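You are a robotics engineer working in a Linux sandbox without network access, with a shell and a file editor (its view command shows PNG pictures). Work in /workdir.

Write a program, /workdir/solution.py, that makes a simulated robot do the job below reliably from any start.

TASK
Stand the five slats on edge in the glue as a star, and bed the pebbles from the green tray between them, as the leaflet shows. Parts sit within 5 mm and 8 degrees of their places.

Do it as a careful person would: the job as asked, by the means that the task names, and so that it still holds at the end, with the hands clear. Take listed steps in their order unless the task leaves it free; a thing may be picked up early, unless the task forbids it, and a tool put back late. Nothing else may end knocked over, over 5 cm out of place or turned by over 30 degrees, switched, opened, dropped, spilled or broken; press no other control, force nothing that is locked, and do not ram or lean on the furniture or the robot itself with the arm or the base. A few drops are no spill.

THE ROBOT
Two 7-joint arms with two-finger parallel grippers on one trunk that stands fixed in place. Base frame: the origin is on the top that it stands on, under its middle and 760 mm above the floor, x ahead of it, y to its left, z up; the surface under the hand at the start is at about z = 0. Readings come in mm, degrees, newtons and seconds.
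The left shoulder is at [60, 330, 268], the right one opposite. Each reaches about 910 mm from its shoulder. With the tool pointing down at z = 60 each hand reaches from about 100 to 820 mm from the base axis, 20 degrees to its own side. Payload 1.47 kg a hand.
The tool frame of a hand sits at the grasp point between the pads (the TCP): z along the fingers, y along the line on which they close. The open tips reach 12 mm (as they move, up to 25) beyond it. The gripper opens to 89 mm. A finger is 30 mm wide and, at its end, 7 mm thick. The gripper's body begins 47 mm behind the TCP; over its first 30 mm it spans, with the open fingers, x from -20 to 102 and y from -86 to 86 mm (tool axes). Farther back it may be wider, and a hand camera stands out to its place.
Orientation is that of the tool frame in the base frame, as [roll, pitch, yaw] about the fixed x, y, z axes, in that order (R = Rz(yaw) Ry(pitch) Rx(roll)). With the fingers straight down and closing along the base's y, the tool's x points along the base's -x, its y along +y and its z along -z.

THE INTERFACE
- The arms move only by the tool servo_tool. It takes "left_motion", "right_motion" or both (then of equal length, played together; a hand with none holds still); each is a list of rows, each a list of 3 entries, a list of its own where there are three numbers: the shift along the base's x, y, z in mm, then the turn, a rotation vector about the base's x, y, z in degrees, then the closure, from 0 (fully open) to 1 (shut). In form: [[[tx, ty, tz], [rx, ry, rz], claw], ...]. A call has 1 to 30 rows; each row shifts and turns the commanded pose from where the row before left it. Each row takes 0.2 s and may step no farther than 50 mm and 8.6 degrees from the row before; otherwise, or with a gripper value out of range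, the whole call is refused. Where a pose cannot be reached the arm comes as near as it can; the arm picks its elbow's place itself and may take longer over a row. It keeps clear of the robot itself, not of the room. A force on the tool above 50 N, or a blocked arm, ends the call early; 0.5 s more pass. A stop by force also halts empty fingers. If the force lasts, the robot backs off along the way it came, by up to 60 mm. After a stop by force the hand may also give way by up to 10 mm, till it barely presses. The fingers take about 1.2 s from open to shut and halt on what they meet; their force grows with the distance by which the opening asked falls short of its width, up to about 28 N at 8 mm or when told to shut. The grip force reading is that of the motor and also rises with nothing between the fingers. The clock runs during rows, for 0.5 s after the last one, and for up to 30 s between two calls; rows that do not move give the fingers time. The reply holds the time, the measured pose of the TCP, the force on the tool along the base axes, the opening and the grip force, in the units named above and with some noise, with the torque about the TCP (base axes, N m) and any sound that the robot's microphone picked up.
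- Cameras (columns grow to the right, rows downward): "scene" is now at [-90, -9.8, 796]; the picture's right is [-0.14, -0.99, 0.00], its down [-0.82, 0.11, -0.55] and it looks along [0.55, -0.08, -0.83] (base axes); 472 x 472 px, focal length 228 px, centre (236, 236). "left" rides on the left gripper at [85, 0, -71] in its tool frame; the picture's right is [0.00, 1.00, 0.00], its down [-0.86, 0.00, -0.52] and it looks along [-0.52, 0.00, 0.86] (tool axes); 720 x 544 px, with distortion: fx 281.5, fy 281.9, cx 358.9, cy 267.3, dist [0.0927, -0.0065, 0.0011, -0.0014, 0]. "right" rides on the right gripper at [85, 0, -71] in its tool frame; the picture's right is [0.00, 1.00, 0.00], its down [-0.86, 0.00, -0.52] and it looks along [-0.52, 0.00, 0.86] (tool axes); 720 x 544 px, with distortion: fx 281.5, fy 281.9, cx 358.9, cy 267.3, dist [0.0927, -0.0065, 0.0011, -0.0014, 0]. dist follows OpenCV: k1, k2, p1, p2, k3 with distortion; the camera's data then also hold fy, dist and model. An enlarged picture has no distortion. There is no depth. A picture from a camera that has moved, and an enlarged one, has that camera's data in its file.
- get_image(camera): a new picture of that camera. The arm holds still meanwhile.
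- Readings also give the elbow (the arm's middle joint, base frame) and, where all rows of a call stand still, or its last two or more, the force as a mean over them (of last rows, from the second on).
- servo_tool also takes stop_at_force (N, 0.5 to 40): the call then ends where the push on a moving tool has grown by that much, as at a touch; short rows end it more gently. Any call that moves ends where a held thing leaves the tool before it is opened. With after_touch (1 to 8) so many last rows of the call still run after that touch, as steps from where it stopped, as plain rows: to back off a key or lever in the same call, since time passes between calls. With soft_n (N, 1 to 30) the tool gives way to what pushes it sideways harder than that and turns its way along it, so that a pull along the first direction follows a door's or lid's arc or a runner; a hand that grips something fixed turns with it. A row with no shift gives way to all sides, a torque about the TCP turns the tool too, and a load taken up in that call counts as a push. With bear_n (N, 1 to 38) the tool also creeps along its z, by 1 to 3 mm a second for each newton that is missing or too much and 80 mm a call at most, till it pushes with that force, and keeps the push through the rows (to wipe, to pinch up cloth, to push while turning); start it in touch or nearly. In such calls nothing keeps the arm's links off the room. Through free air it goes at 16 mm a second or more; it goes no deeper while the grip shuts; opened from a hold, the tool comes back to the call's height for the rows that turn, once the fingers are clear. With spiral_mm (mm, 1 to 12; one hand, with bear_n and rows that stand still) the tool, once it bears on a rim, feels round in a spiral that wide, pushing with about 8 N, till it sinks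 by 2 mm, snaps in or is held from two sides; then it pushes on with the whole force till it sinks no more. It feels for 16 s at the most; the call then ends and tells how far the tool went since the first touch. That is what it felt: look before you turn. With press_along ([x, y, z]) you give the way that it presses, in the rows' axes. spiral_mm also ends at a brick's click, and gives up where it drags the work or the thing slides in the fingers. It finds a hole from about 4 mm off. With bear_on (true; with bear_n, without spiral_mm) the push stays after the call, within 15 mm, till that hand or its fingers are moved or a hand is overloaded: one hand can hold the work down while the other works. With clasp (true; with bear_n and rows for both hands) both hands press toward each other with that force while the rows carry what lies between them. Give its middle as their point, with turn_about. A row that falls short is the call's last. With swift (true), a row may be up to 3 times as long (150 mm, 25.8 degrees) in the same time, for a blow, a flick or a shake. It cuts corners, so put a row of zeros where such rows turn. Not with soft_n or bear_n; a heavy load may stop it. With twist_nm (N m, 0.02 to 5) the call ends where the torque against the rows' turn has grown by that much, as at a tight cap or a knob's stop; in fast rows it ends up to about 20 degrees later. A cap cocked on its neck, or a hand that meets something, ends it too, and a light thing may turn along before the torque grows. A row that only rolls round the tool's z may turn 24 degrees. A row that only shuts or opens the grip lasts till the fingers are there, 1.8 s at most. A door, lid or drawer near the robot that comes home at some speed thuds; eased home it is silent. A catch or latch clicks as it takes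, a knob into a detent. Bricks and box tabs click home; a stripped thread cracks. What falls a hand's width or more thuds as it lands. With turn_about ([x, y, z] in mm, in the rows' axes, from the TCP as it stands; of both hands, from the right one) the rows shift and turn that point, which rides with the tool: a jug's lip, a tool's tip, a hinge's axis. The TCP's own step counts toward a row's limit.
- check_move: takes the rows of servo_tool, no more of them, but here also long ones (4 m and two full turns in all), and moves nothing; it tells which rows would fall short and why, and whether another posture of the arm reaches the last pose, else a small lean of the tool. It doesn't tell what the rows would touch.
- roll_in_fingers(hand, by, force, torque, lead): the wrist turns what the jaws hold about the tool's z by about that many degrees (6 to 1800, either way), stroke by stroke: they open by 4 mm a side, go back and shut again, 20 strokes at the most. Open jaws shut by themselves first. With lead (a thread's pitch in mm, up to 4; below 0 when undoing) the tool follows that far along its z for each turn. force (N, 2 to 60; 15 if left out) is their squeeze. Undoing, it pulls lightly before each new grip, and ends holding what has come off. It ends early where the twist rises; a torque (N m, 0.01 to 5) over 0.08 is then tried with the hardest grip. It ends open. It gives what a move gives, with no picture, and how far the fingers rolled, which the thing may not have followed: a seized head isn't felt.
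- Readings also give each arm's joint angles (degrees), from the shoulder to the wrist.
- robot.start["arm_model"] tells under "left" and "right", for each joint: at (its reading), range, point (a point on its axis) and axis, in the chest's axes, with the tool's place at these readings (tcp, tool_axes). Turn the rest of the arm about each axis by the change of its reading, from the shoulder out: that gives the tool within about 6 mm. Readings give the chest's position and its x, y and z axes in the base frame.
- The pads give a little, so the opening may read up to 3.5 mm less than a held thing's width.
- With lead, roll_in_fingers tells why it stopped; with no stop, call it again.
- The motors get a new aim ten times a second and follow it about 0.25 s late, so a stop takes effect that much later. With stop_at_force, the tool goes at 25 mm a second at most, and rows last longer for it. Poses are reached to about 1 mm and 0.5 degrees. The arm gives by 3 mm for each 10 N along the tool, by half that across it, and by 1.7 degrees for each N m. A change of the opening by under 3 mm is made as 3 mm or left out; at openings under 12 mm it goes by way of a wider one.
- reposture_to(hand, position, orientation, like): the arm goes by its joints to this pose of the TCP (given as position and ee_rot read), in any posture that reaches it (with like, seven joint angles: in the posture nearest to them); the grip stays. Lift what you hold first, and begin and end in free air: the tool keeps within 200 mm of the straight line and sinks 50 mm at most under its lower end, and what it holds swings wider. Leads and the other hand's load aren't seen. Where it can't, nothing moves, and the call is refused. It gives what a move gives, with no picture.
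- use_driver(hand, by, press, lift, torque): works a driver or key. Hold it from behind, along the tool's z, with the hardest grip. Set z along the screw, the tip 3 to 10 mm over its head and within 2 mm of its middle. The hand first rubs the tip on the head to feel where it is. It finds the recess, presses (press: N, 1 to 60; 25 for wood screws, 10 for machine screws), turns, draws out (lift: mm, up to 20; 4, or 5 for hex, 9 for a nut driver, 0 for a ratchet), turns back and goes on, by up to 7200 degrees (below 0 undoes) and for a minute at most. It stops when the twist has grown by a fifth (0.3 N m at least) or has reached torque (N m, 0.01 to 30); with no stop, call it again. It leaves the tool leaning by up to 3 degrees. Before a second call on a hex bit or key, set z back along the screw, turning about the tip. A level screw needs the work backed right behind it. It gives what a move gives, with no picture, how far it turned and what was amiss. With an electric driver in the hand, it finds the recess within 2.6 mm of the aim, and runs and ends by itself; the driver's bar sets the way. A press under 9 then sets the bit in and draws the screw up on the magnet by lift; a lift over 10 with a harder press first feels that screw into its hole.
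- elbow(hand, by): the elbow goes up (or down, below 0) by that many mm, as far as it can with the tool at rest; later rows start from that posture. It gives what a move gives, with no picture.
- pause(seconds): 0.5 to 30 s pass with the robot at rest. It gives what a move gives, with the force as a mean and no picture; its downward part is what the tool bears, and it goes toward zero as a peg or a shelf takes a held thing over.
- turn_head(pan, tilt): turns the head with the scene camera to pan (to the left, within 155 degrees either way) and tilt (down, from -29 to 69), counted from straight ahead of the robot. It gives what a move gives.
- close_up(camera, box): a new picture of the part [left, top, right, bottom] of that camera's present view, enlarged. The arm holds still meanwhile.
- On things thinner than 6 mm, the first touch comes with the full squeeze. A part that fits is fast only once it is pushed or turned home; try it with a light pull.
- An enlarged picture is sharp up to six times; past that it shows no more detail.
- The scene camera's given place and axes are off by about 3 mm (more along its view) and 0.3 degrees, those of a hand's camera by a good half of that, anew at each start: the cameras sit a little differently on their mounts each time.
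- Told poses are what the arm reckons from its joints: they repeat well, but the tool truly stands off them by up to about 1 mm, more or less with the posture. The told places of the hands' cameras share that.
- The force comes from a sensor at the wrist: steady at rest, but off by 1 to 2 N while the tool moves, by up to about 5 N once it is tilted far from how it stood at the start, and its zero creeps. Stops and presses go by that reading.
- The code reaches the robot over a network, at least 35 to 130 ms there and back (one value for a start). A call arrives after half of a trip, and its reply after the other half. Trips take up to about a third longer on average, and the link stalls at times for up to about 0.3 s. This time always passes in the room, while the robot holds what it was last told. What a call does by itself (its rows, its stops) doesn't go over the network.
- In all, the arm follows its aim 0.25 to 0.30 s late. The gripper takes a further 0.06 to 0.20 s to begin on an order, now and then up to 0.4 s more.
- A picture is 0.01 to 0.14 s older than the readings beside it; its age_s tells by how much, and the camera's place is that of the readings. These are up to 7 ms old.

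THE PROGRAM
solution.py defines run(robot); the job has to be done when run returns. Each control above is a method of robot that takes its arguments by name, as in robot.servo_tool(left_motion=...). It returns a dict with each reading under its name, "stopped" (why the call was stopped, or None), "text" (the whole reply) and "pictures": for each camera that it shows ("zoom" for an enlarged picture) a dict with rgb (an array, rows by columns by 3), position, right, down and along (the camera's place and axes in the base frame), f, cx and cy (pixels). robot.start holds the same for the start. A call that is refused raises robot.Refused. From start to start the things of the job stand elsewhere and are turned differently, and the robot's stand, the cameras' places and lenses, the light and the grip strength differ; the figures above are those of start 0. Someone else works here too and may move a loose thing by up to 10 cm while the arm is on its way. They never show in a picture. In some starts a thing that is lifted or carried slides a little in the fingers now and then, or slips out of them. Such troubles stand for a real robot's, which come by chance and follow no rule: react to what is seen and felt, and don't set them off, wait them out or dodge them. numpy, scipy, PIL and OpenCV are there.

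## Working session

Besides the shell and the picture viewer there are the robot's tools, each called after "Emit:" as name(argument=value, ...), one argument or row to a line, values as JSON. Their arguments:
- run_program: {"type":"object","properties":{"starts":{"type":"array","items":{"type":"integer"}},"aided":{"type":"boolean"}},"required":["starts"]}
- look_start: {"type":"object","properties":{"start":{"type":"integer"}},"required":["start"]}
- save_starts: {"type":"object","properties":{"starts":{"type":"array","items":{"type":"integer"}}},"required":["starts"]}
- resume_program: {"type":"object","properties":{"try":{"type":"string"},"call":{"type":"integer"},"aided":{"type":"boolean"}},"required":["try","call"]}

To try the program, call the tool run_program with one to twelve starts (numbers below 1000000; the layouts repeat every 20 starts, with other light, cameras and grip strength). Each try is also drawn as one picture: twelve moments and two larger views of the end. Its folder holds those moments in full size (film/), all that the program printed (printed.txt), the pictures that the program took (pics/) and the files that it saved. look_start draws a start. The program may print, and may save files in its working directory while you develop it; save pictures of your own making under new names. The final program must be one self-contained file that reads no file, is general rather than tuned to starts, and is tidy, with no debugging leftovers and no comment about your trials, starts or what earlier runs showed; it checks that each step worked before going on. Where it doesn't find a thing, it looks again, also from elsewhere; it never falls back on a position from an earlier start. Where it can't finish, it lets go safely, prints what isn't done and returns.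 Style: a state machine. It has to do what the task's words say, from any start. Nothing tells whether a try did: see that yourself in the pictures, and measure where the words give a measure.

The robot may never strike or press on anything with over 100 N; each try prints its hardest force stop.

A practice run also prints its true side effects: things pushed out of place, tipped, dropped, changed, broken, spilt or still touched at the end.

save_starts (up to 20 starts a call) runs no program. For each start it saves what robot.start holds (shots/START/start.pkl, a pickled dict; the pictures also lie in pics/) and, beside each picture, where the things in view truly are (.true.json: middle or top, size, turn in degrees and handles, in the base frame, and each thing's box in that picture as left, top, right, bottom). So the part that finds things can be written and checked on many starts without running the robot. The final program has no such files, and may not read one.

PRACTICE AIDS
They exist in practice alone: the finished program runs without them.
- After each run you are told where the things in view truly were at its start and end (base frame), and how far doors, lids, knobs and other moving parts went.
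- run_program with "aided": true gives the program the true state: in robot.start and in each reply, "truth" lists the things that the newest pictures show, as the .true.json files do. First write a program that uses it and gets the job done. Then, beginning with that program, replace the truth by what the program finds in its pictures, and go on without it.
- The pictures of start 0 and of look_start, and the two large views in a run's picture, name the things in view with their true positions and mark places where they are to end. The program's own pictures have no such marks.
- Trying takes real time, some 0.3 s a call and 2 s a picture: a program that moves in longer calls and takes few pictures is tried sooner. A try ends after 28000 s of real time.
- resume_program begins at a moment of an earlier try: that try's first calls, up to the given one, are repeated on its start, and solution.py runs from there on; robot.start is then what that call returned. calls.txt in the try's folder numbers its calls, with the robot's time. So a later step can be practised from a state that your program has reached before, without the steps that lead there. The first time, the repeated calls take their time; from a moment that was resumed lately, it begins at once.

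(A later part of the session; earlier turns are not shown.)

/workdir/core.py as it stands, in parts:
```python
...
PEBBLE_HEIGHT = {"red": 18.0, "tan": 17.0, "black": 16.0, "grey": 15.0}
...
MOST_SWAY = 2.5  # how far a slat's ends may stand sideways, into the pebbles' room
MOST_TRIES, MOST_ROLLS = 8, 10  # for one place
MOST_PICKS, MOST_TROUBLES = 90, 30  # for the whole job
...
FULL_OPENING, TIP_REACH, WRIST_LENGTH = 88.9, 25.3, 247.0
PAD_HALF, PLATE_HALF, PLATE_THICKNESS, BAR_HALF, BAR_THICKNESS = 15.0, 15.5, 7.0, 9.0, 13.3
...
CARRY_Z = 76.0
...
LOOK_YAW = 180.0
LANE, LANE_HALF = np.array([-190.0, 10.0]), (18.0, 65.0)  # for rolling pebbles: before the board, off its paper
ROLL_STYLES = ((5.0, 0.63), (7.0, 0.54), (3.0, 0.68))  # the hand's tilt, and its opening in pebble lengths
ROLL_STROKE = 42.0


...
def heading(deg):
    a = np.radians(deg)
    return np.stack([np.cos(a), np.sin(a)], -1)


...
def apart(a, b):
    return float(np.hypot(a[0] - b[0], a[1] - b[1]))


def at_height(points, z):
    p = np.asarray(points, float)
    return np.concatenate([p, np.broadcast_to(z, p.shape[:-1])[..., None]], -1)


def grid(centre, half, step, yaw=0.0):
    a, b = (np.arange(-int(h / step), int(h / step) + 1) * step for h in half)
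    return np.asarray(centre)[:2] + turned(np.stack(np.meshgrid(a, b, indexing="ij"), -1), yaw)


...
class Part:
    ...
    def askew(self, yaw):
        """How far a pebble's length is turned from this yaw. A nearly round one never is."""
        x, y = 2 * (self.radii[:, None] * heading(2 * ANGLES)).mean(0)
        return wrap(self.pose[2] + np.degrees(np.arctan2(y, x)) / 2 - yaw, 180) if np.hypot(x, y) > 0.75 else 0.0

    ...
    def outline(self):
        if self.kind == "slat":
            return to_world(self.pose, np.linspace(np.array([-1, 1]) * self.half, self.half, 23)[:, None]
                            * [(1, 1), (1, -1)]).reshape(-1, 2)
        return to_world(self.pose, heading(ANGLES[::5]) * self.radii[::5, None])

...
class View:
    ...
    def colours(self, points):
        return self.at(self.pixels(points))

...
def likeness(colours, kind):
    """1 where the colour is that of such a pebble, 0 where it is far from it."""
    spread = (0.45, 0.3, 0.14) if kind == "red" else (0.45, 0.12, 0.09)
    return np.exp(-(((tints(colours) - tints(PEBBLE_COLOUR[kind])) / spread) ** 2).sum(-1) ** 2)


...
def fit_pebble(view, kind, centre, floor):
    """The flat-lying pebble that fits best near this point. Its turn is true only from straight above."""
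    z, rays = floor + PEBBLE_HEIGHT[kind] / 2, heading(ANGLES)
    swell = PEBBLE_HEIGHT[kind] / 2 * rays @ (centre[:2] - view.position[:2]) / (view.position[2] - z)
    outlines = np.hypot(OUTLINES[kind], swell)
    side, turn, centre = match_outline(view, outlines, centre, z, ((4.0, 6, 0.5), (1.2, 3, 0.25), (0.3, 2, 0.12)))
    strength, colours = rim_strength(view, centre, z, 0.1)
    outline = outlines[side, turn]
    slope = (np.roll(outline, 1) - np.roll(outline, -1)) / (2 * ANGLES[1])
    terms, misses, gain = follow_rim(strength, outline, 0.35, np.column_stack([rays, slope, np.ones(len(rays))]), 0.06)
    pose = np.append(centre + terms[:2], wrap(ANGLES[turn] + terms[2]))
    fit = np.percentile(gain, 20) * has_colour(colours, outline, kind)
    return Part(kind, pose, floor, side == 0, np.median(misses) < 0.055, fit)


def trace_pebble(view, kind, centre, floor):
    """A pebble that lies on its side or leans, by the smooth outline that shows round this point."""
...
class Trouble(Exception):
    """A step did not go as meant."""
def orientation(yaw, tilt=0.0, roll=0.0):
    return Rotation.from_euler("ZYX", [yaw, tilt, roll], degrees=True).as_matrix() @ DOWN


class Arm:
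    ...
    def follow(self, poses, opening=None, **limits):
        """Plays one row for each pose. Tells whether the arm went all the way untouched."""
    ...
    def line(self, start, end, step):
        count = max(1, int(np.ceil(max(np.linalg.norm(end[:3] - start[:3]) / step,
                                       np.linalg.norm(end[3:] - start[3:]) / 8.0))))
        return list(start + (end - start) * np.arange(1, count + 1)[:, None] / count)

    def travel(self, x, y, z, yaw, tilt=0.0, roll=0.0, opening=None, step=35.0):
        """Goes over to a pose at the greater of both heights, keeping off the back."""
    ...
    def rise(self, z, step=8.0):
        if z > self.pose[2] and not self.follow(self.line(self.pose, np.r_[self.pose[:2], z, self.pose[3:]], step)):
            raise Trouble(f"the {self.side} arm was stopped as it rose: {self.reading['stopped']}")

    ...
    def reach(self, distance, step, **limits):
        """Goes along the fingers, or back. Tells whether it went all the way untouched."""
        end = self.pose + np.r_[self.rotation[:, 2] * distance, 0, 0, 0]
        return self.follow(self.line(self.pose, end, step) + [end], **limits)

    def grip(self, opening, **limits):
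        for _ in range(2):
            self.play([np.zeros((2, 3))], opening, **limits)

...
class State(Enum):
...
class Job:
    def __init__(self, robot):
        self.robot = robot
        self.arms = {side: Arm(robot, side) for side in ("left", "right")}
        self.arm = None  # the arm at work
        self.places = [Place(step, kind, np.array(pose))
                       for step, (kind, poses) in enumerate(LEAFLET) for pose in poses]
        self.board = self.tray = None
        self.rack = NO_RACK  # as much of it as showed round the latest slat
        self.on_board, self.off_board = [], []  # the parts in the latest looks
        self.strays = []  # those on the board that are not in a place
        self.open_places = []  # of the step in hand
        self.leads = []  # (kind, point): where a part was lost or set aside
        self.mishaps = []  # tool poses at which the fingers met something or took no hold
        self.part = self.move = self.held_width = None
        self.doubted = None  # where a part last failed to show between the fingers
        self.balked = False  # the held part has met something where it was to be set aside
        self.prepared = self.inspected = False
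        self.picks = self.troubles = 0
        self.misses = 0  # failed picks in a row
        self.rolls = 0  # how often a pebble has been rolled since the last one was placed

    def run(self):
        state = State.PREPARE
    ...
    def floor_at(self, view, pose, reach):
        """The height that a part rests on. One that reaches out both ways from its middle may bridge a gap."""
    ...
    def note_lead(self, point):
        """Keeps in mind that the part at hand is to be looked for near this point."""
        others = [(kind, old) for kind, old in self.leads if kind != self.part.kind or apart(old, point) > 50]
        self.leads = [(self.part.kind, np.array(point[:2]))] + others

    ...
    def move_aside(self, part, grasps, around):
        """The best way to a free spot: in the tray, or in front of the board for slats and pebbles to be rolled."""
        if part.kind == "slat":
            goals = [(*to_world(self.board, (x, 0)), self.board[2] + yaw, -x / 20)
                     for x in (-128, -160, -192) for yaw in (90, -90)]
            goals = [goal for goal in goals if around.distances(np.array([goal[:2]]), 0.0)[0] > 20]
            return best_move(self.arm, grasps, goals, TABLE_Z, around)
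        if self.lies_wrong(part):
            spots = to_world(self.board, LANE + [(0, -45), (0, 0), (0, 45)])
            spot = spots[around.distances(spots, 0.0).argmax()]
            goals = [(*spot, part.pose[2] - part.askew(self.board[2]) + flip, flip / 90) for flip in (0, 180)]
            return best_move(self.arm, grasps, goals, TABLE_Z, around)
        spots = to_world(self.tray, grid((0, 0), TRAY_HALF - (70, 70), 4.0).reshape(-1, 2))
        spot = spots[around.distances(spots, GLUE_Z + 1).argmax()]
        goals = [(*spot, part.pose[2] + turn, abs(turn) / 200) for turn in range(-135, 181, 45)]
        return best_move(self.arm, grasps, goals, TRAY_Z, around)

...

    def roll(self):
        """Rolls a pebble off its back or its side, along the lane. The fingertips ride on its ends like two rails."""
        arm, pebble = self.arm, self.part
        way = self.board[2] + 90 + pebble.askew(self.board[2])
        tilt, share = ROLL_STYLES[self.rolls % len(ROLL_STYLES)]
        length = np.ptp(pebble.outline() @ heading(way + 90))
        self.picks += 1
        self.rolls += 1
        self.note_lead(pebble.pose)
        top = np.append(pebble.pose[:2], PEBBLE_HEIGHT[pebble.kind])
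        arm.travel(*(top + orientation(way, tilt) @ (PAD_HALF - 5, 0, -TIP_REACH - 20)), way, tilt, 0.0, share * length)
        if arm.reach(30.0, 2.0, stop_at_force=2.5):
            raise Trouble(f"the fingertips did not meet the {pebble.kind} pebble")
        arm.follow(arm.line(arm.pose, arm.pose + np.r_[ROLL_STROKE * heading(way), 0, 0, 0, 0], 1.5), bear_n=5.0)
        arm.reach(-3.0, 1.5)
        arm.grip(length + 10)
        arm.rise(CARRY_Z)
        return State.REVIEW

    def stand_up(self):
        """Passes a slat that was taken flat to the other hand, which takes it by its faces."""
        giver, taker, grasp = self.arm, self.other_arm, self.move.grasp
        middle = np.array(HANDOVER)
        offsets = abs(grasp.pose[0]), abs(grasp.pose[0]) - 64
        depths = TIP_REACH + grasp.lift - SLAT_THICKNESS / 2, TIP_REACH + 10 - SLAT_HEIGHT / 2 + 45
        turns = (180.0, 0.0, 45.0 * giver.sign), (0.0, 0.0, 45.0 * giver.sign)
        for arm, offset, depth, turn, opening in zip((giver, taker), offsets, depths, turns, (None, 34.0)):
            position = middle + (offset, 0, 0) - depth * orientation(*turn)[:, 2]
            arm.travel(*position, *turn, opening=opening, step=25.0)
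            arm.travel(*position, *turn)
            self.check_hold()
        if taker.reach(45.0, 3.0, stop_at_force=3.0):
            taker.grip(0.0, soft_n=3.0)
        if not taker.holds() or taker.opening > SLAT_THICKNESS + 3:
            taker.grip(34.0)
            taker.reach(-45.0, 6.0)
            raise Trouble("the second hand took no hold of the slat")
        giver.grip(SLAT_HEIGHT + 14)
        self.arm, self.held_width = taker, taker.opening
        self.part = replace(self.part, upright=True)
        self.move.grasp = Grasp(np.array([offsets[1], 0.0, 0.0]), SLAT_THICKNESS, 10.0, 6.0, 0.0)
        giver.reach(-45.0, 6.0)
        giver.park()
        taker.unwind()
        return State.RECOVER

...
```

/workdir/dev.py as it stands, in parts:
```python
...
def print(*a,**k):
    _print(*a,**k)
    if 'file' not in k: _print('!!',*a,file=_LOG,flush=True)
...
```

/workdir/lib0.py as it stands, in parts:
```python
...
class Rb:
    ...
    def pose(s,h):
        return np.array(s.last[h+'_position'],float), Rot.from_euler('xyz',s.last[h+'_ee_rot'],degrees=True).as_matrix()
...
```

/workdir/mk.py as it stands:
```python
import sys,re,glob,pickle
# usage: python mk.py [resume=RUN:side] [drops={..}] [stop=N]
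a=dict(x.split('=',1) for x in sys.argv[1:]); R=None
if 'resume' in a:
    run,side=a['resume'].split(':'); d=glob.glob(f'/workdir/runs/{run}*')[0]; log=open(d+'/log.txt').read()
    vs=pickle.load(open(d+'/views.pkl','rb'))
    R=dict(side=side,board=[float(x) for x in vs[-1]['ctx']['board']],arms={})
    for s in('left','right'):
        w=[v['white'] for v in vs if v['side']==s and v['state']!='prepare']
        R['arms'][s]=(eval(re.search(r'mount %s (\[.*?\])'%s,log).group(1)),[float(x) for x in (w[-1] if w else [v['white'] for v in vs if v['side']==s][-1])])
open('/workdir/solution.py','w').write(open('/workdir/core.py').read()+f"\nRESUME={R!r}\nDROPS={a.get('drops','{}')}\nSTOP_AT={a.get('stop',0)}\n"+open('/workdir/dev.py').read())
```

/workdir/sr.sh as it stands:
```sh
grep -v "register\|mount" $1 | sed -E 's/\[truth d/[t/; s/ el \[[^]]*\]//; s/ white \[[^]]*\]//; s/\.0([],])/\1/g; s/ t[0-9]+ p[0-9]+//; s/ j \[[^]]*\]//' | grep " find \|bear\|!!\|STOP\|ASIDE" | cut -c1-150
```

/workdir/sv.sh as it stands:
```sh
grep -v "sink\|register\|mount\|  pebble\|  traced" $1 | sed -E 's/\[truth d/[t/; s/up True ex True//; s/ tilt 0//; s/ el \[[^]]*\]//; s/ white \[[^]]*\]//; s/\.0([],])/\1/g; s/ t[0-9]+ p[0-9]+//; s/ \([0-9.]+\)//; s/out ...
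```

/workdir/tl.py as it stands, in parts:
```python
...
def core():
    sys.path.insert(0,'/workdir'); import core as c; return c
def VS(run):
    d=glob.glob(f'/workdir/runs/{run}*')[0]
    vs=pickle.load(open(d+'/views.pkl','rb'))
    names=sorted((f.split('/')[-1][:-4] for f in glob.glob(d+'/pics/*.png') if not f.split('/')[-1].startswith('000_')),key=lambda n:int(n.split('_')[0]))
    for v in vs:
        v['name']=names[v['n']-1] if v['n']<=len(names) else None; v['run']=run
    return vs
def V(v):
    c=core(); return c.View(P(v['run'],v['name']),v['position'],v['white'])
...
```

```bash
cd /workdir && python - <<'EOF'
s=open('core.py').read()
def rep(a,b,n=1):
    global s
    assert s.count(a)==n,(a,s.count(a))
    s=s.replace(a,b)
a=s.index("    def roll(self):"); b=s.index("    def stand_up(self):")
s=s[:a]+'''    def roll(self):
        """Rolls a pebble along the lane, with the fingertips on it like two rails.

        One on its side is rolled on. One on its back may go only one way, so the ways take turns.
        """
        arm, pebble = self.arm, self.part
        if pebble.traced is None:
            self.roll_way = -self.roll_way
        way = self.board[2] + self.roll_way + pebble.askew(self.board[2])
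        tilt = ROLL_TILTS[self.rolls % len(ROLL_TILTS)]
        length = np.ptp(pebble.outline() @ heading(way + 90))
        top = np.append(pebble.pose[:2], PEBBLE_HEIGHT[pebble.kind])
        start = top + orientation(way, tilt) @ (PAD_HALF - 5, 0, -TIP_REACH - 20)
        self.picks += 1
        self.rolls += 1
        self.note_lead(pebble.pose)
        arm.travel(*start, way, tilt, opening=0.61 * length)
        if arm.reach(30.0, 2.0, stop_at_force=2.5):
            raise Trouble(f"the fingertips did not meet the {pebble.kind} pebble")
        end = arm.pose + np.r_[ROLL_STROKE * heading(way), 0, 0, 0, 0]
        arm.follow([arm.pose] * 2 + arm.line(arm.pose, end, 1.55), bear_n=5.0)
        arm.reach(-3.0, 1.5)
        arm.grip(length + 10)
        arm.rise(CARRY_Z)
        return State.REVIEW

'''+s[b:]
rep('''ROLL_STYLES = ((5.0, 0.63), (7.0, 0.54), (3.0, 0.68))  # the hand's tilt, and its opening in pebble lengths
ROLL_STROKE = 42.0
''','''ROLL_TILTS = (6.5, 2.5, 0.0)  # with too little tilt the pebble slides, with too much the fingertips do
ROLL_STROKE = 42.0
''')
rep("np.array([-190.0, 10.0]), (18.0, 65.0)","np.array([-190.0, 0.0]), (18.0, 65.0)")
rep("LANE + [(0, -45), (0, 0), (0, 45)]","LANE + [(0, 0), (0, 50), (0, -50)]")
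rep('''since the last one was placed
''','''since the last one was placed
        self.roll_way = 90.0  # on the board
''')
rep("    return Part(kind, pose, floor, side == 0, np.median(misses) < 0.055, fit)","    return Part(kind, pose, floor, side == 0, np.median(misses) < (0.055, 0.13)[side], fit)")
rep("MOST_TRIES, MOST_ROLLS = 8, 10","MOST_TRIES, MOST_ROLLS = 8, 14")
open('core.py','w').write(s)
EOF
cat t_miss.py | head -30; grep -h "  pebble" runs/03[2-8]_*/log.txt runs/02[2-4]_*/log.txt | wc -l
```

```text
from tl import *
c=core()
import os,collections
last={}
fr=c.follow_rim
def spy(*a):
    r=fr(*a); last['m']=np.median(r[1]); last['m80']=np.percentile(r[1],80); last['t']=r[0]; return r
c.follow_rim=spy
D=collections.defaultdict(list)
for d in sorted(glob.glob('runs/02[234]*')):
    run=d[5:]
    if not os.path.exists(d+'/views.pkl'): continue
    seen=set()
    for v in VS(run):
        if v['state'] in('find','review') and 195<v['position'][2]<215 and v['name']:
            T=[t for t in v['truth'] or [] if 'oval' in t['name'] and c.apart(t['centre'],v['position'])<5]
            if not T: continue
            t=T[0]
            key=(tuple(np.round(np.array(t['centre'])/3)),t.get('tilt'))
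            if key in seen or t.get('tilt',0)<2: continue
            seen.add(key)
            vv=V(v); j=c.Job.__new__(c.Job); j.board=v['ctx']['board']; j.tray=v['ctx']['tray']; fl=j.floor_at(vv,v['position'])
            best=None
            col=np.median(vv.colours(c.at_height(c.grid(t['centre'],(5,5),1),fl+8)),(0,1))
            k=max(c.PEBBLE_COLOUR,key=lambda k:c.likeness(col,k))
            p=c.fit_pebble(vv,k,v['position'][:2],fl)
            D[k].append((t['tilt'],fl,bool(p.upright),round(float(p.fit),2),round(last['m'],3),round(last['m80'],3),round(last['t'][3],2)))
for k in D:
    print(k)
    for r in sorted(D[k]): print('  ',*r,end=' |')
1976
```

```bash
cd /workdir && cat > t_cls.py <<'EOF'
from tl import *
c=core()
import os,collections
D=collections.Counter()
for d in sorted(glob.glob('runs/02[34]*')+glob.glob('runs/03[2357]*')):
    run=d[5:]
    if not os.path.exists(d+'/views.pkl'): continue
    seen=set()
    for v in VS(run):
        if v['state'] in('find','review') and 195<v['position'][2]<215 and v['name']:
            T=[t for t in v['truth'] or [] if 'oval' in t['name'] and c.apart(t['centre'],v['position'])<5]
            if not T: continue
            t=T[0]
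            key=(tuple(np.round(np.array(t['centre'])/6)),t.get('tilt'))
            if key in seen or (t.get('tilt',0)<2 and t['centre'][0]>250): continue
            seen.add(key)
            vv=V(v); j=c.Job.__new__(c.Job); j.board=v['ctx']['board']; j.tray=v['ctx']['tray']; fl=j.floor_at(vv,v['position'],0.0)
            col=np.median(vv.colours(c.at_height(c.grid(t['centre'],(5,5),1),fl+8)),(0,1))
            k=max(c.PEBBLE_COLOUR,key=lambda k:c.likeness(col,k))
            p=c.fit_pebble(vv,k,v['position'][:2],fl)
            if not p.exact:
                tr=c.trace_pebble(vv,k,v['position'][:2],fl); p=tr if tr.fit>min(p.fit,0.55) else p
            ok=p.fit>(0.2 if p.exact else 0.5)
            D[k,t.get('tilt',0),'lost' if not ok else 'traced' if p.traced is not None else ('up' if p.upright else 'flip')+('' if p.exact else '?')]+=1
for k in sorted(D): print(*k,D[k],end=' | ')
EOF
timeout 560 python t_cls.py
```

```text
black 0 up 2 | black 64 flip 1 | black 128 flip 1 | black 130 traced 1 | black 177 flip 13 | grey 0 flip 1 | grey 0 lost 24 | grey 91 lost 2 | grey 93 lost 1 | grey 108 traced 1 | grey 122 lost 1 | grey 128 lost 3 | grey 143 lost 1 | grey 176 lost 2 | grey 177 flip 1 | grey 177 lost 6 | red 0 traced 2 | red 0 up 2 | red 85 traced 2 | red 90 traced 1 | red 147 traced 1 | red 173 flip 1 | red 176 flip 14 | tan 0 traced 2 | tan 0 up 3 | tan 2 up 1 | tan 36 traced 1 | tan 89 traced 4 | tan 116 traced 2 | tan 124 traced 1 | tan 125 traced 1 | tan 142 traced 1 | tan 146 flip 3 | tan 149 traced 1 | tan 174 traced 1 | tan 177 flip 52 | tan 177 traced 11 | 
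```

```bash
cd /workdir && sed -i "s/^            D\[k,t.get/            if not ok or (t.get('tilt',0)<3 and not (p.exact and p.upright)): print(run,v['name'],v['state'],k,t['centre'],t.get('tilt'),np.round(v['position'],1),fl,np.round(col,2),'%.2f'%p.fit,p.traced is None)\n            D[k,t.get/" t_cls.py && sed -i "s/sorted(glob.glob('runs\/02\[34\]\*')+glob.glob('runs\/03\[2357\]\*'))/sorted(glob.glob('runs\/03[27]*'))/" t_cls.py && timeout 560 python t_cls.py | cut -c1-150 | head -40
```

```text
032_start64 214_zoom find red [169.0, -86.0, 9.0] 0 [169.  -85.2 207.7] 0.0 [0.51 0.29 0.24] 1.00 False
032_start64 228_zoom find grey [168.0, -61.0, 12.0] 122 [168.7 -60.9 207.7] 0.0 [0.66 0.79 0.84] 0.00 True
032_start64 240_zoom find grey [170.0, -50.0, 9.0] 176 [169.9 -50.2 208.3] 0.0 [0.66 0.79 0.84] 0.00 True
032_start64 252_zoom find grey [164.0, -34.0, 11.0] 91 [161.9 -31.1 207.6] 0.0 [0.7  0.84 0.89] 0.00 True
032_start64 264_zoom find grey [159.0, -19.0, 9.0] 0 [157.9 -16.6 208.5] 0.0 [0.7  0.83 0.88] 0.00 True
032_start64 312_zoom find grey [172.0, -48.0, 9.0] 176 [172.8 -46.7 207.5] 0.0 [0.64 0.77 0.81] 0.00 True
032_start64 324_zoom find grey [165.0, -32.0, 11.0] 91 [162.6 -29.3 207.3] 0.0 [0.69 0.82 0.87] 0.00 True
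032_start64 336_zoom find grey [160.0, -16.0, 9.0] 0 [158.8 -14.4 208.4] 0.0 [0.77 0.92 0.97] 0.00 True
032_start64 386_zoom find tan [168.0, -84.0, 8.0] 0 [168.5 -83.9 207.7] 0.0 [0.68 0.64 0.52] 0.99 False
032_start64 411_zoom find grey [172.0, -59.0, 8.0] 0 [172.9 -57.3 208. ] 0.0 [0.65 0.78 0.82] 0.00 True
032_start64 448_zoom find grey [177.0, -31.0, 8.0] 0 [177.4 -30.1 208.1] 0.0 [0.71 0.84 0.89] 0.00 True
032_start64 522_zoom find grey [174.0, -45.0, 9.0] 128 [173.5 -43.3 208.1] 0.0 [0.7  0.83 0.88] 0.00 True
032_start64 534_zoom find grey [177.0, -24.0, 8.0] 0 [177.3 -24.  208.3] 0.0 [0.65 0.78 0.83] 0.00 True
032_start64 545_zoom find grey [181.0, 6.0, 8.0] 177 [181.8   7.  207.9] 0.0 [0.72 0.86 0.91] 0.00 True
032_start64 561_zoom find grey [181.0, 36.0, 8.0] 0 [182.1  36.5 207.1] 0.0 [0.75 0.9  0.95] 0.00 True
032_start64 595_zoom find grey [165.0, -55.0, 8.0] 177 [165.3 -53.2 207.5] 0.0 [0.44 0.52 0.54] 0.10 False
032_start64 607_zoom find grey [164.0, -25.0, 8.0] 0 [164.9 -25.2 207.4] 0.0 [0.74 0.88 0.93] 0.00 True
032_start64 689_zoom find grey [169.0, -86.0, 8.0] 177 [168.6 -85.  208.1] 0.0 [0.48 0.51 0.54] 0.31 False
032_start64 712_zoom find grey [172.0, -86.0, 8.0] 177 [171.7 -84.5 207.4] 0.0 [0.47 0.5  0.53] 0.49 False
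032_start64 830_zoom find grey [167.0, 6.0, 8.0] 0 [166.7   6.3 207.6] 0.0 [0.44 0.47 0.49] 0.61 True
032_start64 841_zoom find grey [165.0, 38.0, 8.0] 177 [165.5  39.1 207.4] 0.0 [0.72 0.86 0.91] 0.00 True
032_start64 863_zoom find grey [168.0, 4.0, 8.0] 177 [166.8   5.3 207.6] 0.0 [0.46 0.49 0.52] 0.31 False
032_start64 874_zoom find grey [167.0, 36.0, 8.0] 0 [166.8  36.6 207.4] 0.0 [0.84 1.01 1.07] 0.00 True
032_start64 910_zoom find grey [165.0, 29.0, 10.0] 128 [165.5  29.9 208.2] 0.0 [0.79 0.95 1.01] 0.00 True
032_start64 931_zoom find grey [167.0, 5.0, 10.0] 128 [166.4   5.3 207.8] 0.0 [0.44 0.48 0.51] 0.34 False
032_start64 944_zoom find grey [168.0, 27.0, 11.0] 93 [167.   27.3 208.3] 0.0 [0.79 0.94 1.  ] 0.00 True
032_start64 977_zoom find grey [178.0, -47.0, 8.0] 0 [178.3 -46.7 206.9] 0.0 [0.49 0.53 0.56] 0.08 False
black 0 up 2 | black 177 flip 3 | grey 0 flip 1 | grey 0 lost 9 | grey 91 lost 2 | grey 93 lost 1 | grey 122 lost 1 | grey 128 lost 3 | grey 176 lost 
```

```bash
cd /workdir && sed -i "s/runs\/03\[27\]\*/runs\/037*/" t_cls.py && timeout 560 python t_cls.py | cut -c1-400 | tail -8; python mk.py resume=037_start57:right 'drops={"leads":[("tan",(170,-80))]}' stop=4
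```

```text
black 0 up 2 | black 177 flip 3 | grey 177 flip 1 | red 0 up 2 | red 85 traced 2 | red 90 traced 1 | red 147 traced 1 | red 173 flip 1 | red 176 flip 6 | tan 0 up 2 | tan 124 traced 1 | tan 146 flip 2 | tan 149 traced 1 | tan 174 traced 1 | tan 177 flip 39 | tan 177 traced 8 | 
```

Emit:
resume_program(
  try="037_start57",
  call=328,
  aided=true,
)

```text
start 57: the program ran to its end; ended at 1047 s after 199 calls; force stops 0; side effects: none; picture: runs/039_start57/film.png
truly, at the start (base frame, mm): painted slat middle [330.0, 257.0, 19.0], turned -76.0 degrees; painted slat middle [340.0, 218.0, 19.0], turned -76.0 degrees; painted slat middle [349.0, 179.0, 19.0], turned -76.0 degrees; painted slat middle [358.0, 140.0, 19.0], turned -76.0 degrees; painted slat middle [368.0, 101.0, 19.0], turned -76.0 degrees; oval pebble middle [504.0, -254.0, 13.0], turned -5.0 degrees; oval pebble middle [450.0, -403.0, 13.0], turned 4.0 degrees; oval pebble middle [509.0, -402.0, 12.0], turned -11.0 degrees; oval pebble middle [395.0, -302.0, 12.0], turned -10.0 degrees; oval pebble middle [509.0, -350.0, 12.0], turned -10.0 degrees; oval pebble middle [396.0, -201.0, 12.0], turned 4.0 degrees; oval pebble middle [507.0, -202.0, 12.0], turned -23.0 degrees; oval pebble middle [393.0, -253.0, 12.0], turned -20.0 degrees; oval pebble middle [396.0, -403.0, 12.0], turned -15.0 degrees; oval pebble middle [449.0, -303.0, 12.0], turned 12.0 degrees; oval pebble middle [448.0, -253.0, 12.0], turned 16.0 degrees
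truly, at the end (base frame, mm): painted slat middle [307.0, -83.0, 19.0], turned -50.0 degrees; painted slat middle [305.0, -7.0, 19.0], turned -126.0 degrees; painted slat middle [358.0, -43.0, 19.0], turned 2.0 degrees; painted slat middle [410.0, -5.0, 19.0], turned -50.0 degrees; oval pebble middle [315.0, -46.0, 17.0], turned 3.0 degrees; oval pebble middle [284.0, -67.0, 17.0], turned -107.0 degrees; oval pebble middle [283.0, -26.0, 17.0], turned -69.0 degrees; paper sheet middle [350.0, -50.0, 0.0], its own corners [[202.0, 55.0, 0.0], [202.0, -155.0, 1.0], [499.0, -155.0, 1.0], [499.0, 55.0, 0.0]], 100% lying open; glue brush middle [240.0, -213.0, 4.0], turned 38.0 degrees; glued panel middle [358.0, -42.0, 4.0], turned -88.0 degrees; lid middle [480.0, 450.0, 46.0], turned -90.0 degrees; bare panel middle [315.0, 400.0, 4.0], turned -88.0 degrees; lid middle [480.0, 360.0, 46.0], turned -90.0 degrees; unpainted slat middle [280.0, 550.0, 4.0], turned -89.0 degrees; black paint pot middle [480.0, 450.0, 24.0], turned -90.0 degrees; paint brush middle [185.0, 449.0, 4.0], turned 88.0 degrees
```

```bash
cd /workdir && sh sr.sh runs/039_start57/log.txt | sed -E 's/ of [0-9]+ \[t \[[^]]*\]//; s/\([0-9.]+\) //'; sh sv.sh runs/037_start50/log.txt | sed -n '/FORCED/,$p' | grep -v "carry\|review\|set_down" | head -40
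```

```text
17 find tan [170, -83.6, 0.7] 0.0 False z 8.0 dyaw 1 tilt 177]
      bear [169.7, -76.1, 41.6, 276.6, 6.5, 0.2] -> [174.8, -117.5, 30.3, 276.8, 6.3, 0.3] [-0.2, 0.1, -0.8] op 18.1
31 find tan [170.4, -81, 0] 0.0 True z 8.0 dyaw 19 tilt 177]
      bear [167.7, -71.8, 41.2, 290.9, 2.2, -0] -> [181.5, -111, 40.9, 290.7, 2.3, -0.1] [-0.1, 0.1, -0.4] op 17.0
46 find tan [169.4, -84.6, 31] 0.0 False z 8.0 dyaw 1 tilt 177]
      bear [176.2, -92.9, 40.9, 127.1, -0.2, -0.1] -> [151.7, -58.6, 41.6, 127.1, 0, -0.2] [1.1, -1.2, 4.8] op 18.1
59 find tan [156, -63.3, 47.8] 0.0 False z 8.0 dyaw 1 tilt 177]
59 plan tan grasp [-0.4, -0, 275] w 28.9 4.5 4.0 cost 0.0 to ASIDE shift [168.4, -49.9, -4.2] room 50.0
80 find tan [168.3, -49.7, -10.7] 0.0 False z 8.0 dyaw 2 tilt 177]
      bear [168.4, -42.3, 41.6, 265, 6.7, -0.1] -> [166, -82.3, 43.8, 265, 7.1, 0] [-0.2, 0.2, 6] op 18.1
93 find tan [163, -117.5, -2.4] 0.0 False z 8.0 dyaw 1 tilt 177]
93 plan tan grasp [-0.4, -0, 275] w 28.9 4.5 4.0 cost 0.0 to ASIDE shift [168.3, -49.6, -4.2] room 50.0
114 find tan [168.7, -49.8, 0] 0.0 True z 8.0 dyaw -3 tilt 177]
      bear [169.3, -40.4, 41, 269, 2.4, -0.1] -> [170.5, -79.9, 44.9, 268.8, 3.2, -0.2] [-0.4, 1.4, 8.2] op 14.8
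   STOP stopped in row 2 (right hand): the held thing left the tool; the commanded pose is now the measured one
127 find tan [159.5, -7.4, 18.4] 0.0 True z 8.0 dyaw 1 tilt 0]
157 find tan [508.7, -402.3, -10.8] 4.0 True z 12.0 dyaw -0 tilt 0]
157 plan tan grasp [-0.4, -0.1, 280] w 28.5 4.5 1.8 cost 6.2 to ASIDE shift [457.5, -361.7, -10.8] room 21.5
179 find tan [457.4, -360.8, -11] 4.0 True z 12.0 dyaw 0 tilt 0]
   FORCED DROP row 10 of 17
!! CARRY: the slat part has left the fingers
135 recover [304.8, -86.6, 75.9, 219.5, 0.4, 0] op 0.0 j [69, 16, -10, 125, 4, 40, 97] 
148 find slat [314.5, 33.5, 39.6] 0.0 False of 1 [t [3.5, 2.5] z 21.0 dyaw -76 tilt 94]
148 plan
      way_out [314.5, 33.5, 39.6] [279.5, 32.6, 39.6] 0.8s
      bear [313.9, 33.5, 55.1, 39.6, -0.1, -0.1] -> [279.1, 32.3, 44.5, 39.6, -0.1, -0.1] [-0.2, 0.7, -0.3] op 0.0
152 drag [279.1, 32.1, 76.1, 39.6, 0, -0.2] op 0.0 j [103, -4, -50, 149, -6, 34, -82] 
       STRAY slat [1.3, 0.3, 87.2] True True 0.83 [t [0.2, 1.2] z 19.0 dyaw 0]
       STRAY slat [-62.1, 28.8, 148.3] True True 0.81 [t [-0.4, 0.7] z 19.0 dyaw 0]
       slat [0, 0, 90] err [1.3, 0.3, -2.8] 1.4  [t [0.2, 1.2] z 19.0 dyaw 0]
       slat [-50.1, 37.6, -38] err [-12, -8.8, 6.3] 14.9  [t [-0.4, 0.7] z 19.0 dyaw 0]
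158 find slat [359.8, -51.2, 91.6] 8.3 True of 1 [t [0.2, 1.2] z 19.0 dyaw 0]
158 plan slat grasp [-40, 0, 0] w 8.0 10.0 6.0 cost 3.6 to [0, 0, 90] shift [-0.5, 0.3] room 10.5
166 pick [361.4, -89.5, 75.9, 91.6, -0.3, -0.2] op 8.2 j [61, 21, -6, 117, 3, 43, -36] [360.3, -50, 91.6]
       STRAY slat [-62.4, 28.8, 148.3] True True 0.80 [t [-0.3, 0.7] z 19.0 dyaw 0]
       slat [0, 0, 90] err [-1.5, -0.1, 0.5] 1.5  [t [-0.3, 0.8] z 19.0 dyaw 0]
178 find slat [294.3, -27.7, 152.7] 8.3 True of 1 [t [-0.3, 0.7] z 19.0 dyaw 0]
178 plan slat grasp [0, 0, 180] w 8.0 10.0 6.0 cost 0.7 to [-50.1, 37.6, -38] shift [-2.9, 0.6] room 27.4
182 pick [294.7, -26.7, 60.2, -27.5, 0, 0.1] op 19.9 j [68, 9, -11, 138, 3, 34, -153] [294.5, -26.9, 152.7]
!! PICK: a finger met something beside the slat part
185 recover [295.1, -27, 76.4, -27.5, -0.3, -0.4] op 24.2 j [68, 6, -11, 138, 2, 36, -153] 
       STRAY slat [-62.4, 28.9, 148.2] True True 0.79 [t [-0.3, 0.5] z 19.0 dyaw -0]
188 find slat [295.3, -29.5, 153.1] 8.3 True of 1 [t [-0.3, 0.5] z 19.0 dyaw -0]
188 plan slat grasp [-8, 0, 180] w 8.0 10.0 6.0 cost 1.4 to [-50.1, 37.6, -38] shift [-2.9, 0.6] room 33.8
197 pick [302.7, -31.2, 76.1, -26.4, -0.2, -0.2] op 8.2 j [64, 8, -8, 136, 2, 36, -152] [295.8, -28.3, 153.4]
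!! SET_DOWN: the slat part came to rest 8 mm above the glue
202 recover [297.9, -14.3, 75.9, 146.9, -0.3, -0.1] op 8.2 j [78, 6, -22, 139, 4, 36, 19] 
215 find slat [318, 30.7, 38.8] 0.0 False of 2 [t [2, 1.3] z 10.0 dyaw -34 tilt 97]
215 plan slat grasp [24, 0, 180] w 21.3 2.0 3.0 cost 6.0 to ASIDE shift [318, 30.7, 38.8] room 1.3
223 pick [338.1, 47.5, 76.1, 218.8, -0.1, 0.1] op 21.8 j [56, 2, -11, 144, 1, 35, 84] [319.5, 31.9, 38.7]
235 stand_up [309.6, -17, 219.4, 359.9, 0, 44.7] op 8.2 j [-66, 94, 106, 154, -76, 55, -91] 
!! STAND_UP: it found no way there; nothing moved
235 recover [309.6, -17, 219.4, 359.9, 0, 44.7] op 8.2 j [-66, 94, 106, 154, -76, 55, -91] 
256 find slat [231.2, -63.4, 95.2] 0.0 True of 2 [t [-0.2, 0.4] z 11.0 dyaw -0]
256 plan slat grasp [0, 0, 0] w 8.0 10.0 6.0 cost 1.1 to [-50.1, 37.6, -38] shift [-2.9, 0.6] room 27.2
264 pick [231.2, -62.3, 75.9, 95.4, 0.1, 0.4] op 8.2 j [43, 7, 23, 137, -4, 36, -15] [231.4, -62.3, 95.4]
       slat [-50.1, 37.6, -38] err [-2.6, 0.2, 0.1] 2.6  [t [0.2, 0.4] z 19.0 dyaw 0]
278 find slat [200.7, -67.9, 94.3] 0.0 True of 1 [t [0.3, 0.9] z 11.0 dyaw -0 tilt 178]
278 plan slat grasp [0, 0, 0] w 8.0 10.0 6.0 cost 0.8 to [-50.1, -37.6, 38] shift [-2.8, -0.4] room 27.8
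```

```bash
cd /workdir && sh sv.sh runs/037_start62/log.txt | sed -n '/FORCED/,$p' | grep -v "carry\|set_down" | head -24; grep -h -A3 "way_out" runs/037_*/log.txt | grep -v sink | cut -c1-150; for r in 24 45 50 53 57 62; do grep " review " runs/037_start$r/log.txt | sed -n '1p;$p' | grep -o "board \[[^]]*\]" | tr '\n' ' '; echo; done
```

```text
   FORCED DROP row 6 of 12
!! CARRY: the slat part has left the fingers
38 recover [357.6, -46.1, 75.6, 91.8, -0.1, 0.1] op 0.0 j [67, 16, -16, 125, 6, 40, -41] 
44 review board [350.29, -28.82, 12.49] n 1
       STRAY slat [-3.2, 35.5, 96.6] False True 0.92 [t [-0.5, 0.8] z 12.0 dyaw 74 tilt 90]
44 find slat [339.5, 5.2, 109] 8.3 False of 4 [t [-0.5, 0.8] z 12.0 dyaw 74 tilt 90]
44 plan slat grasp [-32, 0, 0] w 21.3 2.0 6.0 cost 0.0 to ASIDE shift [339.5, 5.2, 109] room 50.0
52 pick [350, -25.1, 75.6, 108.9, -0.1, -0.2] op 21.2 j [70, 12, -20, 130, 6, 38, -25] [339.6, 5.3, 109.1]
65 stand_up [380.1, -270.4, 290, 360.3, -0, 0.2] op 8.0 j [69, -45, -42, 133, -29, 84, -141] 
65 recover [380.1, -270.4, 290, 360.3, -0, 0.2] op 8.0 j [69, -45, -42, 133, -29, 84, -141] 
76 review board [349.73, -27.55, 12.36] n 0
85 find slat [226.3, -57.1, 102.5] 0.0 True of 5 [t [-0.3, 0.1] z 11.0 dyaw 1 tilt 180]
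85 plan slat grasp [0, 0, 0] w 8.0 10.0 6.0 cost 0.0 to [0, 0, 90] shift [0, 0] room 50.0
93 pick [226.2, -56.6, 76.2, 102.6, 0, 0.2] op 8.0 j [54, 6, 13, 138, -2, 36, -9] [226.4, -56.7, 102.6]
103 review board [350.33, -28.26, 12.41] n 1
       slat [0, 0, 90] err [-0.3, 0.5, 0] 0.5  [t [0.1, -0.1] z 19.0 dyaw -0 tilt 180]
111 find slat [350.6, 182.7, 31.7] 8.0 True of 4 [t [-0.6, 0.3] z 19.0 dyaw 0]
111 plan slat grasp [0, 0, 0] w 8.0 10.0 6.0 cost 0.0 to [50.1, 37.6, 38] shift [1.8, 1.1] room 28.4
119 pick [349.3, 182.1, 76.3, 31.7, 0.2, 0.1] op 8.0 j [84, -20, -61, 156, -30, 38, -100] [349.8, 182.3, 31.7]
130 review board [350.1, -28.78, 12.46] n 2
       STRAY slat [53.4, 39.5, 37.7] True True 0.84 [t [0.3, 0.7] z 19.0 dyaw -0]
       slat [50.1, 37.6, 38] err [3.3, 1.9, -0.3] 3.8  [t [0.3, 0.7] z 19.0 dyaw -0]
130 find slat [393.7, 21.3, 50.2] 8.3 True of 3 [t [0.3, 0.7] z 19.0 dyaw -0]
130 plan slat grasp [0, 0, 0] w 8.0 10.0 6.0 cost 0.0 to [50.1, 37.6, 38] shift [1.8, 1.1] room 28.3
      way_out [314.5, 33.5, 39.6] [279.5, 32.6, 39.6] 0.8s
      bear [313.9, 33.5, 55.1, 39.6, -0.1, -0.1] -> [279.1, 32.3, 44.5, 39.6, -0.1, -0.1] [-0.2, 0.7, -0.3] op 0.0
152 t318 p40 drag (0.9) [279.1, 32.1, 76.1, 39.6, 0.0, -0.2] op 0.0 j [103.0, -4.0, -50.0, 149.0, -6.0, 34.0, -82.0] el [97.0, 311.0, 563.0] 
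board [358.63, -44.54, 1.73] board [357.66, -44.47, 1.25] 
board [357.76, -45.48, 1.75] board [360.45, -45.84, 2.05] 
board [356.87, -46.4, 1.5] board [362.78, -50.21, 5.23] 
board [357.14, -44.45, 1.78] board [359.52, -43.62, 1.48] 
board [357.28, -44.99, 1.47] board [358.66, -44.14, 1.63] 
board [357.6, -45.69, 1.55] board [350.83, -27.87, 12.34] 
```

```bash
cd /workdir && sh sv.sh runs/037_start53/log.txt | sed -n '/grey part has left/,$p' | grep -v "carry\|set_down\|review" | head -50; sh sv.sh runs/037_start62/log.txt | sed -n '/black part has left/,$p' | grep -v "carry\|set_down\|review" | head -24
```

```text
!! CARRY: the grey part has left the fingers
532 recover [403.3, 30.5, 76.9, 87.1, 0.3, 0.3] op 0.0 j [71, 20, -25, 121, 12, 42, 130] 
541 find grey [447.9, -253, 15.3] 4.0 True of 3 [t [0.1, 0] z 12.0 dyaw 1]
541 plan grey grasp [-6.5, -7.6, 230] w 21.8 4.5 4.0 cost 1.1 to [45.5, 60.8, -144.5] shift [-0.5, 1] room 1.3
549 pick [444.4, -262.3, 76.3, 245, 0, -0.1] op 21.2 j [46, 1, -36, 145, 1, 35, -56] [447.9, -253, 15.3]
       grey [45.5, 60.8, -144.5] err [0.1, 1.6, 1.1] 1.6  [t [-0.3, -0.3] z 16.0 dyaw 1]
567 find grey [506.9, -302.8, 15.2] 4.0 True of 2 [t [-124.9, 215.8] z 16.0 dyaw -89]
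567 plan grey grasp [-6.4, 7.7, 310] w 22.8 4.5 4.0 cost 1.1 to [-45.5, 60.8, -35.5] shift [0, 1.1] room 1.3
575 pick [499, -296.8, 76.5, 325.1, 0.5, 0.1] op 22.4 j [38, 11, -33, 134, 10, 38, -148] [506.9, -302.8, 15.2]
       grey [-45.5, 60.8, -35.5] err [0.6, 2.5, -1.3] 2.6  [t [0.4, -0.3] z 16.0 dyaw 2]
592 find grey [395.4, -350.6, -6.8] 4.0 True of 1 [t [-55.4, 261.6] z 16.0 dyaw -96]
592 plan grey grasp [7.8, -9.1, 310] w 22.8 4.5 4.0 cost 0.8 to [45.5, -60.8, -35.5] shift [-0, 0] room 1.5
600 pick [402.1, -360, 75.7, 303.2, 0.3, -0] op 22.4 j [47, -12, -54, 153, -17, 35, -116] [395.4, -350.6, -6.8]
   FORCED DROP row 2 of 12
!! CARRY: the grey part has left the fingers
602 recover [406.7, -116, 76.2, 276.1, -0.2, -0.2] op 0.0 j [62, 4, -30, 141, 3, 36, -67] 
611 find grey [389.3, -290.6, 0] 4.0 True of 1 [t [-49.3, 201.6] z 16.0 dyaw -103]
611 plan grey grasp [0, 0, 180] w 20.9 4.5 4.0 cost 0.0 to ASIDE shift [170.5, -84.3, 0] room 50.0
619 pick [389.3, -290.8, 75.5, 180.1, 0.3, -0] op 20.8 j [33, -11, -28, 156, -10, 34, 14] [389.3, -290.6, 0]
632 find grey [170.9, -84.8, -145.9] 0.0 False of 2 [t [113.1, 18.8] z 17.0 dyaw 38]
632 plan
      bear [171.5, -92.8, 39.9, 91.5, 4.9, 0] -> [172, -50.5, 41.3, 91.5, 4.9, 0] [-0.4, 0.5, 5.6] op 15.2
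639 roll [171.2, -51.1, 76.3, 91.5, 4.9, 0] op 33.2 j [34, -16, 37, 158, 12, 40, 149] 
646 find grey [171, -50.1, 174.8] 0.0 True of 3 [t [113, -15.9] z 17.0 dyaw 77]
646 plan grey grasp [7.8, -9.1, 310] w 22.8 4.5 4.0 cost 0.8 to [45.5, -60.8, -35.5] shift [0, -0] room 1.5
654 pick [164.5, -40.3, 76.4, 124.8, -0.5, 0.1] op 22.0 j [59, -15, 12, 161, 6, 34, 120] [171, -50.1, 174.8]
       grey [45.5, -60.8, -35.5] err [0, -0.6, -1.2] 0.6  [t [-23.9, 17.6] z 16.0 dyaw -39]
676 find grey [542.9, -78.2, -118.1] 0.0 True of 4 [t [0.1, -0.8] z 8.0 dyaw 1]
676 plan grey grasp [0.1, 0.1, 110] w 23.0 4.5 4.0 cost 2.5 to ASIDE shift [433.5, -361.5, -163.1] room 41.6
681 pick [543.3, -78.7, 43.3, 351.9, 0.3, -0.1] op 30.4 j [14, 30, 14, 110, -10, 42, -137] [542.9, -78.2, -118.1]
!! PICK: a finger met something beside the grey part
684 recover [543.1, -78.5, 76, 351.9, 0.3, -0.1] op 34.4 j [13, 26, 16, 110, -9, 46, -138] 
694 find grey [543, -78.4, -118.2] 0.0 True of 4 [t [0, -0.6] z 8.0 dyaw 1]
694 plan grey grasp [0.1, -0, 90] w 22.6 4.5 4.0 cost 2.6 to ASIDE shift [434.2, -361.5, -118.2] room 41.3
698 pick [542.8, -78.7, 50.8, 331.9, -0.2, -0.2] op 30.0 j [18, 28, 10, 110, -7, 42, -119] [543, -78.4, -118.2]
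!! PICK: a finger met something beside the grey part
701 recover [543.5, -79, 75.6, 331.8, -0.2, -0.1] op 34.0 j [18, 26, 11, 110, -7, 45, -120] 
711 find grey [542.7, -78.2, -118.3] 0.0 True of 4 [t [0.3, -0.8] z 8.0 dyaw 1]
711 plan grey grasp [-2.3, 6.6, 110] w 23.0 4.5 4.0 cost 2.7 to ASIDE shift [434.2, -361.5, -163.3] room 36.0
715 pick [550.3, -78.8, 53.2, 351.8, 0, 0] op 31.2 j [14, 29, 14, 109, -10, 43, -138] [542.7, -78.2, -118.3]
!! PICK: a finger met something beside the grey part
718 recover [550.2, -79.6, 75.9, 351.8, 0, 0] op 35.2 j [13, 27, 15, 108, -9, 46, -138] 
727 find grey [542.7, -78.1, -118] 0.0 True of 4 [t [0.3, -0.9] z 8.0 dyaw 1]
727 plan grey grasp [0.1, 0.1, 125] w 22.9 4.5 4.0 cost 2.7 to ASIDE shift [433.5, -362.3, -163] room 40.8
732 pick [542.4, -79.1, 36.7, 367, -0.2, 0.2] op 30.8 j [5, 32, 24, 111, -19, 41, -147] [542.7, -78.1, -118]
!! PICK: a finger met something beside the grey part
735 recover [542.5, -77.7, 76.4, 367, -0.3, 0.2] op 34.8 j [4, 28, 26, 110, -16, 46, -148] 
744 find grey [542.9, -78.2, -118] 0.0 True of 4 [t [0.1, -0.8] z 8.0 dyaw 1]
744 plan grey grasp [-0.5, -7, 445] w 22.4 4.5 4.0 cost 2.8 to ASIDE shift [434.2, -362.3, -118] room 38.4
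749 pick [536.4, -74.1, 37.6, 326.7, 0.3, -0.2] op 30.8 j [9, 31, 21, 111, -16, 41, -108] [542.9, -78.2, -118]
!! CARRY: the black part has left the fingers
508 recover [335.1, -93.1, 75.9, 252.7, -0.1, -0.1] op 0.0 j [68, -4, -28, 150, -4, 34, -29] 
517 find black [480.2, -273.1, -141] 4.0 False of 6 [t [-0.2, 0.1] z 12.0 dyaw 1 tilt 177]
517 plan black grasp [-0.3, -0, 275] w 26.2 4.5 4.0 cost 0.0 to ASIDE shift [172, -102.6, -167.1] room 50.0
525 pick [480.3, -273, 76.1, 133.7, -0.1, -0.1] op 26.0 j [6, 6, 1, 138, 0, 36, 54] [480.2, -273.1, -141]
539 find black [171.3, -103, -166.3] 0.0 False of 7 [t [0.7, 0] z 8.0 dyaw 0 tilt 177]
539 plan
      bear [173.1, -109.4, 40.7, 103.2, 5, 0.1] -> [165.3, -68, 38.8, 103.3, 4.8, -0.2] [1, 0.5, 2.4] op 16.5
546 roll [164.3, -68.9, 76.4, 103.3, 5.1, 0.3] op 36.0 j [37, -21, 36, 162, 15, 41, 136] 
553 find black [168.3, -74.7, 162.2] 0.0 True of 7 [t [0.7, -0.3] z 8.0 dyaw -0]
553 plan black grasp [16.6, -3.8, 345] w 20.7 4.5 4.0 cost 5.1 to [-20.3, -42.6, -104.5] shift [-0.5, -2.2] room 1.0
   STOP stopped in row 1 (right hand): the held thing left the tool; the commanded pose is now the measured one
560 pick [153.5, -65.9, 30.1, 147.1, 0, -0.1] op 0.0 j [78, -9, -8, 167, -3, 22, 106] [168.3, -74.7, 162.2]
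!! PICK: the fingers closed to 0.0 mm on a width of 20.7 mm
563 recover [153.3, -66.2, 76, 147.1, -0.1, -0.1] op 4.0 j [76, -21, -6, 166, -4, 34, 106] 
569 find black [197.8, -79.4, 161.3] 0.0 False of 7 [t [1.2, 0.4] z 8.0 dyaw 1 tilt 177]
569 plan black grasp [-0, -0.3, 175] w 20.9 4.5 4.0 cost 0.0 to ASIDE shift [172.7, -102.5, 192.8] room 50.0
577 pick [198.3, -79.2, 75.9, 336.4, 0, 0] op 20.0 j [115, -34, -61, 162, -44, 45, -63] [197.8, -79.4, 161.3]
593 find black [172.6, -102.8, -166.9] 0.0 False of 7 [t [0.4, 0.8] z 8.0 dyaw 1 tilt 177]
593 plan
      bear [175.3, -108.9, 41.8, 102.4, 7.1, -0.1] -> [167.3, -66.3, 40.6, 102, 6.9, 0.1] [-2.7, 0.1, 4.2] op 14.0
600 roll [167.1, -66.7, 76.4, 102.1, 6.9, -0] op 36.0 j [66, -16, 4, 160, -4, 41, 151] 
606 find black [166.2, -72.2, -155.4] 0.0 True of 7 [t [0.8, 0.2] z 8.0 dyaw -1]
606 plan black grasp [16.6, -3.8, 345] w 20.7 4.5 4.0 cost 5.2 to [-20.3, -42.6, -104.5] shift [-0.5, -2.2] room 0.9
```

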